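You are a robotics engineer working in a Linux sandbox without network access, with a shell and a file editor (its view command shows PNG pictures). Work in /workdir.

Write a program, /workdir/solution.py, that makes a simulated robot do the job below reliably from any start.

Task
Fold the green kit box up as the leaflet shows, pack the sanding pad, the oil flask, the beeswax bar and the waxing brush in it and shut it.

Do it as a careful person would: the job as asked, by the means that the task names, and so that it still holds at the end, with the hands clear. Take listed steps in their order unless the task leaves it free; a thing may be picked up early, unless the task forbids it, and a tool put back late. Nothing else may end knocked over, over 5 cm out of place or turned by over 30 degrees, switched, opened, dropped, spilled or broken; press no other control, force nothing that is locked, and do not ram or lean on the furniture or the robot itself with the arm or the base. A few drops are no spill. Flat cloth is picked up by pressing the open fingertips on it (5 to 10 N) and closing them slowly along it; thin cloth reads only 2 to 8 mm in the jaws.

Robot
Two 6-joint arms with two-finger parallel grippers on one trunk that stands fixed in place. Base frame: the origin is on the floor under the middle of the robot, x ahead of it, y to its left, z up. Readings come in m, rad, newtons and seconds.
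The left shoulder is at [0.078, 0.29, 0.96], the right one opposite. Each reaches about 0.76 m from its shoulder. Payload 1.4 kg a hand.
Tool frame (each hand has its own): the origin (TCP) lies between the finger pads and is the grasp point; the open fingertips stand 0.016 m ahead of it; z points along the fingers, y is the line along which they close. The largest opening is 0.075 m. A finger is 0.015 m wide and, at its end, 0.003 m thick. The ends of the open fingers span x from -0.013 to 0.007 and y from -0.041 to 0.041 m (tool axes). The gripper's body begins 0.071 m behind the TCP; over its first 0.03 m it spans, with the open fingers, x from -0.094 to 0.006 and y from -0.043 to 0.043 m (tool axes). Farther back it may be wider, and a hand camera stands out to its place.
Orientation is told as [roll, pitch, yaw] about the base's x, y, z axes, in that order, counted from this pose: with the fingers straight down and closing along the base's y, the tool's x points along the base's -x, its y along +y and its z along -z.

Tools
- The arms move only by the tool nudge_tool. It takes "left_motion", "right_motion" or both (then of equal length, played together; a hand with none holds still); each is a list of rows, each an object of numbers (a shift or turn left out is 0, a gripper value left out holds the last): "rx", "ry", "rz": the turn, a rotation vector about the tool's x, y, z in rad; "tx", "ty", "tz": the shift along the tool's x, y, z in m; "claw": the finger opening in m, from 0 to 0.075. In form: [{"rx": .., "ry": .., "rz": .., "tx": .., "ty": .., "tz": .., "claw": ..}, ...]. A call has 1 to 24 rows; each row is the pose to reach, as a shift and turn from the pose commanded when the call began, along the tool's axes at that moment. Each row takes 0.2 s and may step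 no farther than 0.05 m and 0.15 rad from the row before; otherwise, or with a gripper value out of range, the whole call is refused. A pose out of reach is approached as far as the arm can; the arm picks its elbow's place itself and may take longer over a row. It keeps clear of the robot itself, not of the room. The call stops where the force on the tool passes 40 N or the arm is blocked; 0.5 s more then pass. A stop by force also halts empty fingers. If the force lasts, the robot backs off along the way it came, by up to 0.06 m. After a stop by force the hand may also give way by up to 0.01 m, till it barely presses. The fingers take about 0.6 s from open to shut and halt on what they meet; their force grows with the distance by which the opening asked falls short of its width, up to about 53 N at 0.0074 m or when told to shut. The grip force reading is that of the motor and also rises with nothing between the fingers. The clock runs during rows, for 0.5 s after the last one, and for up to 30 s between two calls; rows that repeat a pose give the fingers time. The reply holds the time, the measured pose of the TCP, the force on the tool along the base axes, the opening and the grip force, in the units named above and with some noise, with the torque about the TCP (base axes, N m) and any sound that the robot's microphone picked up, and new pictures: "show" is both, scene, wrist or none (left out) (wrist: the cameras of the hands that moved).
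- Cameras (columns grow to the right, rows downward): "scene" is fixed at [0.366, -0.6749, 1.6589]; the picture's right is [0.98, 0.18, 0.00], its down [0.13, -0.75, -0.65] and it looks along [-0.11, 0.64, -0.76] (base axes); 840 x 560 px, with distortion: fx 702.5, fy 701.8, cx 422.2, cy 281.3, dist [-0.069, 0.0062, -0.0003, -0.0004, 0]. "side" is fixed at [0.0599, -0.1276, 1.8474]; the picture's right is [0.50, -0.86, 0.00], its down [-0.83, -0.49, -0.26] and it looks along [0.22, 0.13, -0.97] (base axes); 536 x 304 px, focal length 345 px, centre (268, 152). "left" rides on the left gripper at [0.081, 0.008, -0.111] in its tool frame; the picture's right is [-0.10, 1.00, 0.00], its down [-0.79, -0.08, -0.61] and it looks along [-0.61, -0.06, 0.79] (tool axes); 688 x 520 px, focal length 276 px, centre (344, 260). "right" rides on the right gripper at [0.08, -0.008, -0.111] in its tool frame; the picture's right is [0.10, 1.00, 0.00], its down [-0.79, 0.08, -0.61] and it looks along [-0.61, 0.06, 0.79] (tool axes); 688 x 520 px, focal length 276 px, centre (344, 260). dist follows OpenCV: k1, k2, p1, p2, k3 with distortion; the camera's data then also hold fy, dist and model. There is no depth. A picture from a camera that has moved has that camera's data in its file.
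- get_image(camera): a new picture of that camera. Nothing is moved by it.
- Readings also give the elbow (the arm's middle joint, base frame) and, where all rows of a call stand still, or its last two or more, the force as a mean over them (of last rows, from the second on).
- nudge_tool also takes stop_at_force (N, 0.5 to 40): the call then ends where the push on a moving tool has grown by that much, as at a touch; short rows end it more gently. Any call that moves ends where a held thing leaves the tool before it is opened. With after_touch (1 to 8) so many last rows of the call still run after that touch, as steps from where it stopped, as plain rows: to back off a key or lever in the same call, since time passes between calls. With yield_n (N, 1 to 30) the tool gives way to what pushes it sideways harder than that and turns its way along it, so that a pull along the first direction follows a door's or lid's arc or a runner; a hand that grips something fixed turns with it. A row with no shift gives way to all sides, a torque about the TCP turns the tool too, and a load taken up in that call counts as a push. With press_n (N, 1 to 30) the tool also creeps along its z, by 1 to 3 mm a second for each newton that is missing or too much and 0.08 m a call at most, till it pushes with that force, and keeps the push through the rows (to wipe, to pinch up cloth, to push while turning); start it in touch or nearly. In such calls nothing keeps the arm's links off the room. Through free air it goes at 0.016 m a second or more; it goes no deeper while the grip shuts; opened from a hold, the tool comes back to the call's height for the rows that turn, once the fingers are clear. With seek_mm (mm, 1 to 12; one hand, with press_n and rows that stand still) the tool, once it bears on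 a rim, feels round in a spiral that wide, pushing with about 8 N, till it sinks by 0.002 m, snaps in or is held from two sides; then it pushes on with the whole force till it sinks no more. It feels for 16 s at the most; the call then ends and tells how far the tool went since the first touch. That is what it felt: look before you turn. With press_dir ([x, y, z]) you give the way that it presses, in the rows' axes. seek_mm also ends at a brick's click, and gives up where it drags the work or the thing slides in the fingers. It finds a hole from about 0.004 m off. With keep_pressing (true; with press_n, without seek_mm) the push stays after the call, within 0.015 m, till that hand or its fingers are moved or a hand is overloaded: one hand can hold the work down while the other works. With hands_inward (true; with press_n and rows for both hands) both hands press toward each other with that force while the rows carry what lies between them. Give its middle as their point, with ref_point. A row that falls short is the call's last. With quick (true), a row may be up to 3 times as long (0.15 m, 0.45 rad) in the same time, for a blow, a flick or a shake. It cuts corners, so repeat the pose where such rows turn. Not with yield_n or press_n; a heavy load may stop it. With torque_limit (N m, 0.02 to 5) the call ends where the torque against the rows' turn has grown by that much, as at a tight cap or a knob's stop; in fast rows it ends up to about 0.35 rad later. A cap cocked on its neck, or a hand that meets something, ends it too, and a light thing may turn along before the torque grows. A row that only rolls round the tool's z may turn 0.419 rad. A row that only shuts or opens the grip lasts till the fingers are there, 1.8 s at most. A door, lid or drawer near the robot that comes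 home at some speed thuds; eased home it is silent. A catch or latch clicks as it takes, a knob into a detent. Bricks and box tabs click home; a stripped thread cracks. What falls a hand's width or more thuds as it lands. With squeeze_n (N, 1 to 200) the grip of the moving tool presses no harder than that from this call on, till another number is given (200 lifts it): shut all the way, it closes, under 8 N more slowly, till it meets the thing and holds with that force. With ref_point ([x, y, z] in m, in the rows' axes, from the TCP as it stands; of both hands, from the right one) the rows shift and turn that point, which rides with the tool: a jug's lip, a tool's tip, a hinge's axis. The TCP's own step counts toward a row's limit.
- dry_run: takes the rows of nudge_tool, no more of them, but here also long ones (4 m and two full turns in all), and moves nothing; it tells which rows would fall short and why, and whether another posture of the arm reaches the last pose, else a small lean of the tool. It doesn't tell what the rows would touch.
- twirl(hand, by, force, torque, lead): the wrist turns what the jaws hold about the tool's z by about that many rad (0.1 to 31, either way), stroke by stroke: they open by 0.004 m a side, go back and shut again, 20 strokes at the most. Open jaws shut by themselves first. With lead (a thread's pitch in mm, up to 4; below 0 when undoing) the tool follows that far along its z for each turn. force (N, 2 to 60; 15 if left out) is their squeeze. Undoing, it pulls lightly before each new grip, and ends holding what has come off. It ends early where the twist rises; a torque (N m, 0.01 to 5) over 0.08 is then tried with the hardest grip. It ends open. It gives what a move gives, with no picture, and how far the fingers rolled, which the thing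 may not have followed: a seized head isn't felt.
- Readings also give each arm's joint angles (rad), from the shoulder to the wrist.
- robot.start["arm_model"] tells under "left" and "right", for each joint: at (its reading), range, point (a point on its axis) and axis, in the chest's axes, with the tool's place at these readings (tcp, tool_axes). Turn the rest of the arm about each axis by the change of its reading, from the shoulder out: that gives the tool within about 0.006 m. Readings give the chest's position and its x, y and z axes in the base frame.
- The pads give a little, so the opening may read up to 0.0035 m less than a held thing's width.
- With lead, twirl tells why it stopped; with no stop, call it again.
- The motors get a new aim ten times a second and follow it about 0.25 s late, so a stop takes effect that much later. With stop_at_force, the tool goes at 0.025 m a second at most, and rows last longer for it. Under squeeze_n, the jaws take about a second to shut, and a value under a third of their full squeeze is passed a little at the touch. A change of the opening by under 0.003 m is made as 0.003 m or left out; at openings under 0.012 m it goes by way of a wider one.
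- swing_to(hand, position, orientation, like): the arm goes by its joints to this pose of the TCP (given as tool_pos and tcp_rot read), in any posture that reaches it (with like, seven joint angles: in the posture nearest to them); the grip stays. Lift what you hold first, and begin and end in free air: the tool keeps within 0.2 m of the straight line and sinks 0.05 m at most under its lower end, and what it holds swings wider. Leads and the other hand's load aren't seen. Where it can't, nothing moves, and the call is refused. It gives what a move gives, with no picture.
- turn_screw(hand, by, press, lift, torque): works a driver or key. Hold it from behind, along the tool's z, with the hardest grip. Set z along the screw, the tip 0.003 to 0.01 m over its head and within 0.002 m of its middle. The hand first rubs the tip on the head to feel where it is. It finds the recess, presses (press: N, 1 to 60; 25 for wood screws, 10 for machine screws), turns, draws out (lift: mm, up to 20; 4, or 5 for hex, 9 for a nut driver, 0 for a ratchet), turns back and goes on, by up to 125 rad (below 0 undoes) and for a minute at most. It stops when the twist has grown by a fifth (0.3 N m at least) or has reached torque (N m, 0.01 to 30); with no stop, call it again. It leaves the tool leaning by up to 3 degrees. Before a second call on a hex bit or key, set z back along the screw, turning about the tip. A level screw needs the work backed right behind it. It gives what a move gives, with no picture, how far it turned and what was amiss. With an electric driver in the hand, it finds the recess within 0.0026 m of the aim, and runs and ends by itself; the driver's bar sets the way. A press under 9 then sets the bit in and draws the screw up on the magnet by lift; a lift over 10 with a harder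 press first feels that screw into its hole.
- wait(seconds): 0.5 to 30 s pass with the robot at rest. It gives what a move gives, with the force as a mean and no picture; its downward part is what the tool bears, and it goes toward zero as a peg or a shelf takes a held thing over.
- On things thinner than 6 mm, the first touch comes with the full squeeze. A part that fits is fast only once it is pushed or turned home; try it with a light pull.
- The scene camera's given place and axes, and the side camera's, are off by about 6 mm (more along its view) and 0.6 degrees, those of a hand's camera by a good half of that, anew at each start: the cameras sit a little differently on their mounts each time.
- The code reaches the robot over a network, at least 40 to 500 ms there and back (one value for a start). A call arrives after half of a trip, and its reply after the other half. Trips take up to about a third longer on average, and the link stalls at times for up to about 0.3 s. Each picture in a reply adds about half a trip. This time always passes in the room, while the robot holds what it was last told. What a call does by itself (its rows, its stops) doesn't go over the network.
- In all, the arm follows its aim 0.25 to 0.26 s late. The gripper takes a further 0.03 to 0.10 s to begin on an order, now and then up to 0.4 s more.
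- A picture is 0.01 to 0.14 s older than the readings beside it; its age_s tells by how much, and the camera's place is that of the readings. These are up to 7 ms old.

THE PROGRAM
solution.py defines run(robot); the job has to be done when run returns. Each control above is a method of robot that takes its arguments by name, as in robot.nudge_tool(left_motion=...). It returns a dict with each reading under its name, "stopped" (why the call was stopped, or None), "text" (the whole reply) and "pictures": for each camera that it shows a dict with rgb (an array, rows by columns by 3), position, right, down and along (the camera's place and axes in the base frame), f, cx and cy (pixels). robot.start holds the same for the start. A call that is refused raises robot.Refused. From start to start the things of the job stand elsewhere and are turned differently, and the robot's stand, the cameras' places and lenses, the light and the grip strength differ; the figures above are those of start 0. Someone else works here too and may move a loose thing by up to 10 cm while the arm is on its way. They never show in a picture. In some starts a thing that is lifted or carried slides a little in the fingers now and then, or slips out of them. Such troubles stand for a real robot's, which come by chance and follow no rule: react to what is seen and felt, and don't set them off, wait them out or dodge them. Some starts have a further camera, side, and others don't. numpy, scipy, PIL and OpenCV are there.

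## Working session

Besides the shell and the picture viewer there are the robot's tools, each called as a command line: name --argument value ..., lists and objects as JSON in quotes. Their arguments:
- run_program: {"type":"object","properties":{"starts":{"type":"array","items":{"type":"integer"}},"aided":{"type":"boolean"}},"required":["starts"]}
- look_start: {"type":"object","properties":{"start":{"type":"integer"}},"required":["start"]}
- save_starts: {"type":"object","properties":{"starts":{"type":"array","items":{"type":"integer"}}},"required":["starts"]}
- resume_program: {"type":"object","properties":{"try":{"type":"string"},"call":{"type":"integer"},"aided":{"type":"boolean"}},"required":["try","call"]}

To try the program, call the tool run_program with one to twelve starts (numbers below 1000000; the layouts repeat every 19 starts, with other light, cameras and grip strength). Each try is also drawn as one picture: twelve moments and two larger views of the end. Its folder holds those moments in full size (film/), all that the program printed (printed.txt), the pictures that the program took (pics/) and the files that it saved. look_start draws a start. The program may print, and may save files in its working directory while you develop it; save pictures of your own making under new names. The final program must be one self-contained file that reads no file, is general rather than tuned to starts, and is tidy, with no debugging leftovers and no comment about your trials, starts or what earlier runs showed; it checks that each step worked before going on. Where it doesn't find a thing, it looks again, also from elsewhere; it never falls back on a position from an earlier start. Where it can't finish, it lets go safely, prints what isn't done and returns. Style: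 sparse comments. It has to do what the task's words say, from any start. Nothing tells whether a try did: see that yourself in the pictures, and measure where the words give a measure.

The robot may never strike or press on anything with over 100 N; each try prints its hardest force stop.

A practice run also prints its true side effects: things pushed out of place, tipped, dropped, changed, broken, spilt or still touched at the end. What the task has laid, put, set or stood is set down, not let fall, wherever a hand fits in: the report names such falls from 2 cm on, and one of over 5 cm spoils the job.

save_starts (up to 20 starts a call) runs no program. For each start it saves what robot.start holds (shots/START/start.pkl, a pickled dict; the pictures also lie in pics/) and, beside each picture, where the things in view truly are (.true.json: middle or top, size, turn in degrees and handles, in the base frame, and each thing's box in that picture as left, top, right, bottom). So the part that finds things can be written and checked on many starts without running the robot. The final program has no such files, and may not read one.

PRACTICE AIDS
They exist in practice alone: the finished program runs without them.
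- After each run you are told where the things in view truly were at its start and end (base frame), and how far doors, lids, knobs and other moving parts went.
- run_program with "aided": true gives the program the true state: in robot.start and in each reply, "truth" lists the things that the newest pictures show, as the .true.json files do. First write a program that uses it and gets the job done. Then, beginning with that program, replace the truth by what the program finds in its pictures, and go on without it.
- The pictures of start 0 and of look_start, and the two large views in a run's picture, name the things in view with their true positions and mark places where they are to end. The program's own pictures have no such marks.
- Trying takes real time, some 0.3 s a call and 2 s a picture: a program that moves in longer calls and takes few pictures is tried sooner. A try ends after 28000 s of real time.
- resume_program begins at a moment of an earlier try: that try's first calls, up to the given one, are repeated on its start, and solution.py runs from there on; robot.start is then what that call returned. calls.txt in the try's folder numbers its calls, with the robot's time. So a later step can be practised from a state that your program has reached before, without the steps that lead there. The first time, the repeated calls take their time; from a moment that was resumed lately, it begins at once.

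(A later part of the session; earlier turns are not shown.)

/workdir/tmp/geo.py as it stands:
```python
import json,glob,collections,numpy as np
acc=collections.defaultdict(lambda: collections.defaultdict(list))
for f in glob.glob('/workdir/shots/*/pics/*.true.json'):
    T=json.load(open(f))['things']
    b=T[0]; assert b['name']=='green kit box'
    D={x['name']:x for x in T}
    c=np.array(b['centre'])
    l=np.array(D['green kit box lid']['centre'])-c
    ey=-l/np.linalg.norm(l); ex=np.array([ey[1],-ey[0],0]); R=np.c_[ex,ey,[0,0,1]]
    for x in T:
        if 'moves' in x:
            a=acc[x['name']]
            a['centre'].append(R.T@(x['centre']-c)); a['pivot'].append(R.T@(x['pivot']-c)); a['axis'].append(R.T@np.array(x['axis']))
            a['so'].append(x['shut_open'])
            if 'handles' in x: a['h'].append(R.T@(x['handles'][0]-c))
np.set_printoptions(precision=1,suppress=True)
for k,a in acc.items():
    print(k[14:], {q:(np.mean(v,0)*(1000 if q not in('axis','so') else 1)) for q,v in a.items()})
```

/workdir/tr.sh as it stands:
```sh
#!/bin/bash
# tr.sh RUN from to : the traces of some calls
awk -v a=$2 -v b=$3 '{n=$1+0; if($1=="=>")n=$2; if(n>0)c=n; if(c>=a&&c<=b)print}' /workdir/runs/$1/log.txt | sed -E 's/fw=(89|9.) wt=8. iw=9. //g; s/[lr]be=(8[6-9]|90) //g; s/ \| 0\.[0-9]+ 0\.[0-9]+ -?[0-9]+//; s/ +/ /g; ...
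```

```bash
cd /workdir; f() { ./tr.sh $1 $2 $3 170 | grep -v "SWING\|SETBACK\|STOPPED\|holder"; }; f 040_start9 31 144 | grep -v "ls:[0-9]* err.*w 0/0" ; f 040_start12 31 42; f 040_start3 31 40; f 040_start14 31 39
```

```text
 32 look left 0.97 [-0.2 1.3 0.2] pose [-4.1 -5.5] 0.3 
 33 l err [-1.4 -0.1 1.1] load [0.1 0.4 0.2] w 75/-1 g 0 
 34 l err [4.1 -3.4 1.3] load [-0.3 0.7 -0.4] w 75/-1 g 0 
 35 l err [-1.9 -0.3 -3.1] load [-0.4 0.6 0.6] w 75/-1 g 0 
 36 l err [-5.5 -0.8 -3.1] load [-5.1 1. -13.3] w 75/74 g 0 
 37 l err [-3.6 -1.2 -3.9] load [-5.4 1.1 -13.2] w 63/74 g 5 
 38 l ls:27 err [-1.6 -0.7 -6.4] load [-5.4 1.3 -11.7] w 43/64 g 0 ls=6
 39 l ls:50 err [-14.7 0.9 -20.6] load [-4.5 2.4 -9.7] w 0/61 g 45 ls=6
=> 45 ls=6 || margin 34 pose [-4.7 -5.2] -0.3 
l lift the left side ((0, 15, 0, 0, 43), None) cost -2.2 reach 0.0 {}
 47 look left 0.92 [-1.2 -1.5 0.5] pose [-4.2 -4.5] -0.2 
 48 l err [-1.8 1.1 -0.9] load [-0.3 0. 0.6] w 75/-1 g 0 ls=6
 49 l err [-0.6 0.4 0.3] load [-0. -0.2 0.2] w 75/-1 g 0 ls=6
 50 l err [-0.6 1.7 -0.2] load [0.3 -0.4 -0.1] w 75/-1 g 0 ls=6
 51 l err [-4.3 0.7 -4.2] load [-4.9 -0.5 -12.9] w 75/74 g 0 ls=6
 52 l err [-3.4 0.8 -5. ] load [-5.2 -0.4 -12.5] w 61/74 g 6 ls=6
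 53 l ls:30 err [2.2 -0.5 -5.5] load [-6.1 0.7 -10.6] w 52/62 g 6 ls=29
 54 l ls:49 err [3.8 -0.9 -6.5] load [-8.4 1.7 -9.5] w 49/61 g 6 ls=45
=> 60 ls=18 || margin 31 pose [-4.4 -4.5] -0.3 
l fold the left side ((0.03, -5, 30, 0), None) cost -0.5 reach 0.0 {}
 62 look left 0.75 [-2. -2.4 1.4] pose [-3.5 -4.4] -0.2 
 63 l err [0. 0.9 1.2] load [0.3 -0.6 -0.8] w 0/-1 g 42 ls=18
 64 l err [7. -1.2 1.5] load [-1. 0.1 -0.1] w 0/-1 g 43 ls=18
 65 l err [-3.7 2.1 -0.7] load [-0.1 -0.2 -0.5] w 0/-1 g 42 ls=18
 66 l err [3.1 1.5 -2.1] load [-0.5 -0.2 -0.4] w 0/0 g 42 ls=18
=> 89 ls=77 || margin 22 pose [-4.7 -5. ] -0.2 
l lift the right side ((-0.03, -15, 180, 0, 50), None) cost -2.2 reach 0.0 {}
 91 look left 0.84 [-0. 0.9 -0.2] pose [-5.5 -5.9] -0.0 
 92 l err [-1.9 3.4 -1.2] load [0. -0.1 0.5] w 74/-1 g 0 ls=77
 93 l err [-1.2 1. -0.5] load [0.1 -0.2 0.2] w 74/-1 g 0 ls=77
 94 l err [0.2 -1.7 0.6] load [-0.1 -0. 0.1] w 74/-1 g 0 ls=77
 95 l err [-0.4 1.8 -1.5] load [5.2 -0.6 -13.1] w 74/74 g 1 ls=77
 96 l err [1.1 2.2 -1.6] load [5.1 -0.9 -13. ] w 61/74 g 6 ls=77
 97 l rs:27 err [4.7 0.7 -5.9] load [3.1 -0.2 -10.8] w 40/62 g 0 ls=77
=> 103 ls=77 || margin 52 pose [-5.3 -4.5] -0.1 
l lift the right side ((-0.03, -15, 180, 0, 50), None) cost -2.1 reach 0.0 {}
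 105 look left 0.82 [-0.7 -0.2 0.4] pose [-5.1 -5.9] -0.1 
 106 l err [-2.8 3. -2. ] load [-0. 0. 0.9] w 75/-1 g 0 ls=77
 107 l err [-1.8 0.6 -0.7] load [0.1 -0.1 0.8] w 75/-1 g 0 ls=77
 108 l err [1.3 -1.2 1. ] load [-0.2 0.1 0.8] w 75/-1 g 0 ls=77
 109 l err [-0.5 3.7 -1.2] load [5.2 -0.7 -13.1] w 75/74 g 0 ls=77
 110 l err [-0.5 4.3 -1.4] load [5.3 -0.9 -13.2] w 58/74 g 6 ls=77
 111 l rs:27 err [7.6 0.7 -6.3] load [2.9 -0.3 -10.2] w 34/60 g 0 ls=77
=> 117 ls=77 || margin 53 pose [-6. -5.] -0.3 
l lift the right side ((-0.055, -15, 180, 0, 43), None) cost -1.4 reach 0.0 {}
 119 look left 0.83 [-0.9 -0.2 0.2] pose [-5.4 -5.3] -0.2 
 120 l err [-3.3 1.6 -3.2] load [-0.3 0.7 2.9] w 75/-1 g 0 ls=77
 121 l err [-1. 0.6 0.2] load [-0.1 0.1 1.3] w 75/-1 g 0 ls=77
 122 l err [0.5 -0.5 0.7] load [-0.1 0.1 0.9] w 75/-1 g 0 ls=77
 123 l err [-1.2 3. -1.5] load [5.2 -0.4 -12.1] w 75/74 g 0 ls=77
 124 l err [-1.1 4.3 -1.3] load [5.3 -0.6 -12.4] w 57/74 g 6 ls=77
 125 l rs:24 err [0.4 0.4 -3.2] load [4. 0. -10.7] w 54/58 g 6 ls=77 rs=23
 126 l rs:44 err [9.8 1.5 -12.3] load [3. -0.5 -9. ] w 20/57 g 0 ls=77 rs=5
=> 132 ls=77 rs=5 || margin 55 pose [-5.7 -4.6] 0.3 
l lift the right side ((0, -28, 180, 0, 50), None) cost -1.2 reach 0.0 {}
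 134 look left 0.77 [0.1 0.1 0.4] pose [-6.1 -5.3] 0.2 
 135 l err [-3.3 1.2 -2.9] load [-0.4 1.2 3.3] w 75/-1 g 0 ls=77 rs=5
 136 l err [-0.1 -0.2 0.2] load [-0.1 0.5 1.6] w 75/-1 g 0 ls=77 rs=5
 137 l err [0.2 0.1 0.3] load [0.1 0.2 0.9] w 75/-1 g 0 ls=77 rs=5
 138 l err [0.1 5.2 -2.2] load [5.4 -1.1 -14.5] w 75/74 g 0 ls=77 rs=5
 139 l err [1.2 5.9 -2.3] load [5.3 -1.3 -14.5] w 59/74 g 5 ls=77 rs=6
 140 l rs:32 err [-1.8 0.7 -4.5] load [4.2 1. -10.5] w 50/60 g 6 ls=77 rs=30
 141 l rs:56 err [-2.9 0.7 -5.3] load [4.6 0.5 -11.5] w 48/58 g 10 ls=77 rs=51
 34 look left 1.00 [-2.8 0.5 0.1] pose [-10.9 -1.6] -0.3 
 35 l err [-1.9 0.1 0.7] load [0.3 0.3 -0.2] w 75/-1 g 0 
 36 l err [3.1 -2.4 2.8] load [0. 0.5 -0.9] w 75/-1 g 0 
 37 l err [-1.1 -0.6 -3.4] load [-0.2 0.4 0.4] w 75/-1 g 0 
 38 l err [-5. -1.9 -5.6] load [-5.3 1. -13. ] w 75/74 g 0 
 39 l err [-2.6 -1.7 -6.4] load [-5.8 0.9 -12.5] w 62/74 g 12 
 40 l ls:23 err [-0.7 -0.1 -5.9] load [-6.1 0.8 -11.2] w 58/64 g 7 ls=24
 STOP call 41 left rows 6 q [-25.6 39.7 113.6 -9.4 -10.9 71.1] last [-26.3 43. 118. 3.4 -7.1 68. ]
 32 look left 0.85 [-1.3 2.8 0.7] pose [-8.5 -6.3] -0.8 
 33 l err [-1. -3.3 -2.3] load [0.6 0.5 0.7] w 75/-1 g 0 
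 34 l err [-1.8 -2.2 -4.2] load [-0.2 0.8 1.2] w 75/-1 g 0 
 35 l err [-2.3 -1.9 -2. ] load [-0.3 1.1 1.6] w 75/-1 g 0 
 36 l err [-5.5 2.3 -4.5] load [-5.6 1.3 -11.1] w 75/75 g 0 
 37 l err [-5. 2.7 -5.2] load [-6.1 1.4 -10.7] w 68/75 g 6 
 38 l ls:23 err [1. 1.1 -4.9] load [-6.1 1.8 -11.5] w 59/69 g 5 ls=22
 STOP call 39 left rows 6 q [-12.8 44.8 108.3 -9.1 11.1 -98.8] last [-13.3 47.8 114.6 0.7 7.3 -95.8]
 33 look right 0.85 [0.6 -0.3 -0.8] pose [-12.3 1.9] 0.3 
 34 r err [-2.5 2.5 -3.9] load [-0.6 -1.5 2. ] w 75/-1 g 0 
 35 r err [-3.1 0.2 -2. ] load [-0.4 -1. 1.5] w 75/-1 g 0 
 36 r err [2.6 -2. 0.1] load [-0.3 -0.3 0.3] w 75/-1 g 0 
 37 r err [-4.6 -3.3 -5.7] load [-5.8 -1. -11. ] w 75/75 g 0 
 STOP call 38 right rows 1 q [34.5 65.9 57. 27.8 -31.4 -44.4] last [36.4 73.2 61.2 39.1 -31.2 -43. ]
```

```bash
cd /workdir; ls; wc -l src/*.py; cat mk.sh res.sh
```

```text
__pycache__
lg.sh
mk.sh
old
pics
res.sh
runs
sheet.py
shots
sim.py
solution.py
src
start0
sum.sh
tmp
tr.sh
  125 src/arm.py
   78 src/box.py
    2 src/caldata.py
  118 src/dev.py
  323 src/eye.py
  377 src/fold.py
   58 src/geo.py
  102 src/job.py
  102 src/kin.py
    7 src/p1.py
   79 src/p2.py
  294 src/rig.py
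   70 src/shut.py
   50 src/survey.py
 1785 total
#!/bin/bash
cd /workdir; for f in kin arm box geo eye rig survey fold $(ls src | grep -E '^(pack|shut|job)\.py' | sed 's/.py//' | awk '{a[$0]=1} END{split("pack shut job",o); for(i=1;i<4;i++) if(a[o[i]]) print o[i]}') dev "$@"; do cat src/$f.py; done > solution.py; python3 -m py_compile solution.py
#!/bin/bash
# res.sh RUN MARK files... : build with a saved state
f=$(ls /workdir/runs/$1*/ck_$2_*.txt); echo $f; shift 2
cd /workdir; ./mk.sh "$@"; echo "STATE = '$(cat $f)'" >> solution.py
```

```bash
cd /workdir; cat src/kin.py src/arm.py src/box.py src/geo.py
```

```text
import re
from contextlib import suppress
from itertools import product

import numpy as np
import cv2
from scipy.ndimage import map_coordinates
from scipy.spatial import ConvexHull
from scipy.spatial.distance import cdist
from scipy.spatial.transform import Rotation as Rot

HANDS = ('left', 'right')
EX, EY, EZ = np.eye(3)
DOWN = np.diag([-1.0, 1.0, -1.0])
rad, deg = np.radians, np.degrees


def unit(v):
    v = np.asarray(v, float)
    return v / np.linalg.norm(v)


def expm(w):
    return cv2.Rodrigues(np.asarray(w, float))[0]


def logm(R):
    return Rot.from_matrix(R).as_rotvec()


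def frame(R=np.eye(3), p=(0, 0, 0)):
    T = np.eye(4)
    T[:3, :3], T[:3, 3] = R, p
    return T


def inv(T):
    return frame(T[:3, :3].T, -T[:3, :3].T @ T[:3, 3])


def apply(T, pts):
    return np.asarray(pts, float) @ T[:3, :3].T + T[:3, 3]


def wrap(a):
    return (a + np.pi) % (2 * np.pi) - np.pi


# ---------------------------------------------------------------- arm kinematics
# joints: base yaw, shoulder, elbow, wrist pitch, wrist yaw, roll
UPPER, FORE, FORE_BEND, WRIST = 0.264, 0.2523, 0.2417, 0.074
TOOL_OFFSET = np.array([0.044, 0.0, 0.1667])
Q_LOW = np.array([-2.55, -1.53, 0.27, -1.535, -1.535, -2.059])
Q_HIGH = np.array([2.55, 2.05, 3.05, 1.535, 1.535, 2.059])
BASES = {'left': np.array([0.06, 0.3, 0.96]), 'right': np.array([0.06, -0.3, 0.96])}


def chain(hand, q):
    """The tool's pose, and a point and the axis of each joint."""
    R = expm(EZ * q[0])
    side = R[:, 1]
    pts = [BASES[hand], BASES[hand] + 0.02 * R[:, 0]]
    pts.append(pts[1] + UPPER * (R @ [np.sin(q[1]), 0, np.cos(q[1])]))
    a = q[1] + q[2] - FORE_BEND
    pts.append(pts[2] + FORE * (R @ [np.sin(a), 0, np.cos(a)]))
    R = R @ expm(EY * (q[1] + q[2] + q[3]))
    pts += 2 * [pts[3] + WRIST * R[:, 2]]
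    axes = [EZ, side, side, side, R[:, 0]]
    R = R @ expm(EX * q[4]) @ expm(EZ * q[5])
    axes.append(R[:, 2])
    return frame(R, pts[4] + R @ TOOL_OFFSET), np.array(pts), np.array(axes)


def fk(hand, q):
    return chain(hand, q)[0]


def ik(hand, T):
    """Joint angles of a tool pose, and the length by which the arm falls short (below 0: to spare)."""
    R = T[:3, :3]
    w = T[:3, 3] - R @ TOOL_OFFSET - BASES[hand]
    yaw = np.arctan2(w[1], w[0])
    L = expm(-EZ * yaw) @ R
    pitch = np.arctan2(L[0, 2], L[2, 2]) % (2 * np.pi)
    swing = -np.arcsin(np.clip(L[1, 2], -1, 1))
    roll = np.arctan2(L[1, 0], L[1, 1])
    r = np.hypot(w[0], w[1]) - 0.02 - WRIST * np.sin(pitch)
    h = w[2] - WRIST * np.cos(pitch)
    d = np.hypot(r, h)
    bend = np.arccos(np.clip((d * d - UPPER ** 2 - FORE ** 2) / (2 * UPPER * FORE), -1, 1))
    shoulder = np.arctan2(r, h) - np.arctan2(FORE * np.sin(bend), UPPER + FORE * np.cos(bend))
    elbow = bend + FORE_BEND
    return np.array([yaw, shoulder, elbow, pitch - shoulder - elbow, swing, roll]), d - UPPER - FORE


def jacobian(hand, q):
    T, pts, axes = chain(hand, q)
    return np.vstack([np.cross(axes, T[:3, 3] - pts).T, axes.T])


def read_pose(reply, hand):
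    return frame(Rot.from_euler('xyz', reply[hand + '_tcp_rot']).as_matrix() @ DOWN, reply[hand + '_tool_pos'])


# ---------------------------------------------------------------- true arm pose from the readings
FRICTION = np.array([4.5, 12.0, 10.0, 7.5, 7.5, 7.0]) / 1000
STIFFNESS = np.array([75.0, 75.0, 80.0, 14.0, 12.0, 10.0])
BACKLASH = np.array([3.4, 0.7, 0.3, 0.3, 0.8, 0.7]) / 1000
# joint offsets, sag per N m, base turn and shift, camera turn and shift
PRIOR_MEAN = np.r_[np.zeros(6), 0.001, 0.001, 0.01, 0.01, np.zeros(12)]
PRIOR_SD = np.r_[[0.015] * 3, [0.045] * 3, 0.001, 0.0015, 0.005, 0.008, [0.006] * 3, [0.003] * 3, [0.005] * 3, [0.003] * 3]
TIP_Z = 0.016
MOST_OFFSET = 0.2  # an arm that lags its aim by much more counts as blocked


def gravity_torques(hand, q):
    T, pts, axes = chain(hand, q)
    mass = np.array([1.47, 0.98, 0.47, 0.4, 0.9])
    at = np.array([(pts[1] + pts[2]) / 2, (pts[2] + pts[3]) / 2, pts[3], pts[4], apply(T, [-0.044, 0, -0.11])])
    out = []
    for j in range(1, 5):
        lever = mass[j - 1:] @ (at[j - 1:] - pts[j])
        out.append(9.81 * (lever[0] * axes[j][1] - lever[1] * axes[j][0]))
    return np.array(out)


class Arm:
    def __init__(self, hand, start):
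        self.hand = hand
        self.x = PRIOR_MEAN.copy()
        self.mount = inv(read_pose(start, hand)) @ cam_pose(start['pictures'][hand])
        self.resync(start)
        self.read(start)

    def resync(self, reply):
        self.cmd = read_pose(reply, self.hand)
        self.aim = self.spring = ik(self.hand, self.cmd)[0]
        self.way, self.bias, self.fade, self.strain = np.zeros((4, 6))

    def read(self, reply):
        self.q = ik(self.hand, read_pose(reply, self.hand))[0]
        self.lag = np.tanh((ik(self.hand, self.cmd)[0] - self.q) / 0.004)
        self.width = reply[self.hand + '_width']
        self.grip = reply[self.hand + '_grip_force']
        self.force = np.array(reply.get(self.hand + '_mean force', reply[self.hand + '_wrist_force']))

    def true_pose(self, q, lag, x=None, load=None):
        x = self.x if x is None else x
        load = gravity_torques(self.hand, q) if load is None else load
        return frame(expm(x[10:13]), x[13:16]) @ fk(self.hand, q + x[:6] + np.r_[0, x[6:10] * load, 0] - BACKLASH * lag)

    def camera_mount(self, x=None):
        x = self.x if x is None else x
        return self.mount @ frame(expm(x[16:19]), x[19:22])

    @property
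    def pose(self):
        return self.true_pose(self.q, self.lag)

    @property
    def goal(self):
        return self.true_pose(self.aim, np.zeros(6))

    def joints_for(self, T):
        x = self.x
        q, short = ik(self.hand, inv(frame(expm(x[10:13]), x[13:16])) @ T)
        return q - x[:6] - np.r_[0, x[6:10] * gravity_torques(self.hand, q), 0], short

    def command(self, step):
        """The pose to command so that the soft joints come to the step's pose, or push from there with its force."""
        q, short = self.joints_for(step.T)
        if short > 0.02 or (q < Q_LOW - 0.15).any() or (q > Q_HIGH + 0.15).any():
            raise Setback(f'a pose is out of the {self.hand} arm\'s reach')
        self.bias = np.where(np.abs(self.bias) > np.abs(self.fade), self.bias - self.fade, 0)
        offsets = self.bias + self.yielding(q, step.push, step.point)
        offsets = offsets / max(1.0, np.abs(offsets).max() / MOST_OFFSET)
        spring, self.strain = q + offsets, offsets * STIFFNESS
        self.way = np.clip(self.way + (spring - self.spring) / 0.004, -1, 1)
        self.aim, self.spring = q, spring
        return fk(self.hand, np.clip(spring + (FRICTION + BACKLASH) * self.way, Q_LOW, Q_HIGH))

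    def yielding(self, q, force, point):
        return self.levers(q, point) @ force / STIFFNESS

    def levers(self, q, point=(0, 0, TIP_Z)):
        T, pts, axes = chain(self.hand, q)
        return np.cross(axes, apply(T, point) - pts)

    def load(self, offsets):
        """The force at the fingertips that goes with these deflections of the joints."""
        return np.linalg.lstsq(self.levers(self.q) / (FRICTION * STIFFNESS)[:, None], offsets / FRICTION, rcond=None)[0]

    def make_up(self, gain, limit):
        self.bias = self.bias + gain * (self.aim - self.q + BACKLASH * self.lag)
        self.bias *= min(1.0, limit / (np.linalg.norm(self.load(self.bias)) + 1e-9))

    def rows(self, targets):
        out = []
        for T, claw in targets:
            D = inv(self.cmd) @ T
            out.append(dict(zip(('tx', 'ty', 'tz', 'rx', 'ry', 'rz'), map(float, np.r_[D[:3, 3], logm(D[:3, :3])]))))
            if claw is not None:
                out[-1]['claw'] = float(np.clip(claw, 0, OPEN))
        self.cmd = targets[-1][0]
        return out


def between(A, B, t):
    return frame(A[:3, :3] @ expm(logm(A[:3, :3].T @ B[:3, :3]) * t), A[:3, 3] + (B[:3, 3] - A[:3, 3]) * t)


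def line(A, B, step=0.03, turn=0.12):
    n = int(max(np.linalg.norm(B[:3, 3] - A[:3, 3]) / step, np.linalg.norm(logm(A[:3, :3].T @ B[:3, :3])) / turn)) + 1
    return [between(A, B, (i + 1) / n) for i in range(n)]


def tool(z, x=None, y=None):
    """Tool axes with z along z and with x or y as near as can be to the given way."""
    z = unit(z)
    x = np.cross(y, z) if x is None else np.asarray(x, float)
    x = unit(x - z * (x @ z))
    return np.c_[x, np.cross(z, x), z]


def at_point(R, point, own=(0, 0, TIP_Z)):
    """The tool pose with axes R that puts the hand's own point at the given point."""
    return frame(R, np.asarray(point, float) - R @ np.asarray(own, float))


# ---------------------------------------------------------------- the box
# Flat, in mm: the base's middle is the origin, the front wall lies toward +y and the lid toward -y.
TABLE = 0.74
CARD = 0.003


def panel_table():
    """For each panel: its parent, a point of its crease, the way it runs from there, and its outline."""
    def rect(x0, x1, y0, y1):
        return [(x0, y0), (x1, y0), (x1, y1), (x0, y1)]
    wing = [(87.1, -134), (96, -136), (105.5, -142.3), (114.5, -152.8), (123.3, -166.5), (131.8, -183), (131.8, -242.4), (87.1, -259.5)]
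    ear = [(95, 70.8), (142.6, 70.8), (142.6, 112), (132.7, 131), (95, 131)]
    table = {
        'base': (None, (0, 0), (1, 0), rect(-91.5, 91.5, -74.1, 74.1)),
        'front wall': ('base', (0, 74.1), (0, 1), rect(-92.8, 92.8, 74.1, 127)),
        'wall top': ('front wall', (0, 127), (0, 1), rect(-88.8, 88.8, 127, 134)),
        'inner wall': ('wall top', (0, 134), (0, 1), [(-88.6, 134), (88.6, 134), (85.3, 186), (-85.3, 186)]),
        'back wall': ('base', (0, -74.1), (0, -1), rect(-91.8, 91.8, -127.1, -74.1)),
        'lid': ('back wall', (0, -127.1), (0, -1), rect(-87.3, 87.3, -264.9, -127.1)),
        'flap': ('lid', (0, -264.9), (0, -1), [(-82, -264.9), (82, -264.9), (71.5, -309.4), (-71.5, -309.4)])}
    for s, name in ((1, 'left'), (-1, 'right')):
        table[name + ' side'] = ('base', (91.5 * s, 0), (s, 0), rect(91.5 * s, 144.6 * s, -72.2, 72.2))
        table[name + ' wing'] = ('lid', (87.1 * s, -212), (s, 0), [(x * s, y) for x, y in wing])
        for t, end in ((1, 'front'), (-1, 'back')):
            table[f'{name} {end} ear'] = (name + ' side', (118.8 * s, 70.8 * t), (0, t), [(x * s, y * t) for x, y in ear])
    return table


class Panel:
    """Its own frame lies in the crease, x running out along the card and z out of its inner face."""

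    def __init__(self, parent, pivot, out, outline):
        self.parent = parent
        self.flat = frame(np.c_[[*out, 0], [-out[1], out[0], 0], EZ], np.r_[pivot, 1.5] / 1000)
        self.outline = apply(inv(self.flat), np.c_[outline, np.full(len(outline), 1.5)] / 1000)
        self.low, self.high = self.outline.min(0) - EZ * CARD / 2, self.outline.max(0) + EZ * CARD / 2
        self.length, self.width = self.high[0], self.high[1] - self.low[1]


PANELS = {name: Panel(*entry) for name, entry in panel_table().items()}
LINKS = {name: inv(PANELS[p.parent].flat) @ p.flat if p.parent else p.flat for name, p in PANELS.items()}


def bend(angle):
    c, s = np.cos(rad(angle)), np.sin(rad(angle))
    return frame([[c, 0, -s], [0, 1, 0], [s, 0, c]])


def kept_angle(angle):
    """What a crease keeps of a fold."""
    return max(0.0, 0.56 * (angle - 12), 0.65 * angle - 14.4)


class Box:
    def __init__(self, pose, angles=None):
        self.pose, self.angles = pose, dict(angles or dict.fromkeys(PANELS, 0.0))
        self.frames = {}
        for name, panel in PANELS.items():
            self.frames[name] = self.frames.get(panel.parent, pose) @ LINKS[name] @ bend(self.angles[name])

    def folded(self, angles):
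        return Box(self.pose, {**self.angles, **angles})

    def moved(self, pose):
        return Box(pose, self.angles)

    def crease(self, name):
        return self.frames[PANELS[name].parent] @ LINKS[name]

    def gaps(self, spheres, names=PANELS):
        out = np.full(len(spheres), 1.0)
        for name in names:
            F, panel = self.frames[name], PANELS[name]
            p = (spheres[:, :3] - F[:3, 3]) @ F[:3, :3]
            out = np.minimum(out, np.linalg.norm(p - np.clip(p, panel.low, panel.high), axis=1))
        return out - spheres[:, 3]


# ---------------------------------------------------------------- shapes of the hands
OPEN = 0.075
# a finger from its tip back, in mm: z, the x of its sloping back, its thickness; its front is at x = 7
PROFILE = np.array([(16, -3, 1.5), (-13, -25, 6), (-36, -48, 14), (-55, -92, 21), (-71, -92, 21)])


def finger_at(z):
    return [np.interp(-z, -PROFILE[:, 0], PROFILE[:, i]) for i in (1, 2)]


def finger_spheres():
    out = []
    for z in (15, 9, 2, -6, -15, -25, -37, -50, -64):
        back, thick = finger_at(z)
        out += [(x, thick / 2, z, thick / 2) for x in np.linspace(back + thick / 4, 7 - thick / 2, int((7 - back) / max(thick, 9)) + 2)]
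    return np.array(out) / 1000


def finger_edges():
    out = []
    for z in np.arange(16, -56, -1.5):
        back, thick = finger_at(z)
        out += [(x, y, z) for x in (7, back) for y in (0, thick)]
    return np.array(out) / 1000


FINGER, EDGES = finger_spheres(), finger_edges()
BODY = np.array([(x, y, -86, 19) for x in (-80, -56, -32, -8) for y in (-29, 0, 29)] + [(-44, 0, z, 32) for z in (-115, -140, -165, -190)]
                + [(x, 0, -123, 9) for x in (0, 15, 30, 45, 60)] + [(86, 0, -120, 24)]) / 1000
# how far each sphere of an arm lies behind the fingertips
SETBACK = np.r_[np.tile(TIP_Z - FINGER[:, 2], 2), TIP_Z - BODY[:, 2], np.full(14, 0.3)]


def arm_spheres(hand, T, width, q):
    own = np.vstack([(FINGER + [0, width / 2, 0, 0]) * [1, s, 1, 1] for s in (1, -1)] + [BODY])
    _, pts, axes = chain(hand, q)
    links = [np.r_[pts[4] + 0.06 * s * axes[4], 0.04] for s in (1, -1)] + [np.r_[pts[3], 0.05]]
    links += [np.r_[a + (b - a) * t, 0.045] for a, b, n in ((pts[3], pts[2], 6), (pts[2], pts[1], 5)) for t in np.arange(1, n + 1) / n]
    return np.vstack([np.c_[apply(T, own[:, :3]), own[:, 3]], links])


def gaps_between(A, B):
    return (cdist(A[:, :3], B[:, :3]) - B[:, 3]).min(1) - A[:, 3]


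def gaps_to_block(spheres, F, low, high):
    p = (spheres[:, :3] - F[:3, 3]) @ F[:3, :3]
    return np.linalg.norm(p - np.clip(p, low, high), axis=1) - spheres[:, 3]


def turn(axis, degrees):
    return expm(np.asarray(axis, float) * rad(degrees))


def shifted(T, by):
    return frame(T[:3, :3], T[:3, 3] + by)
```

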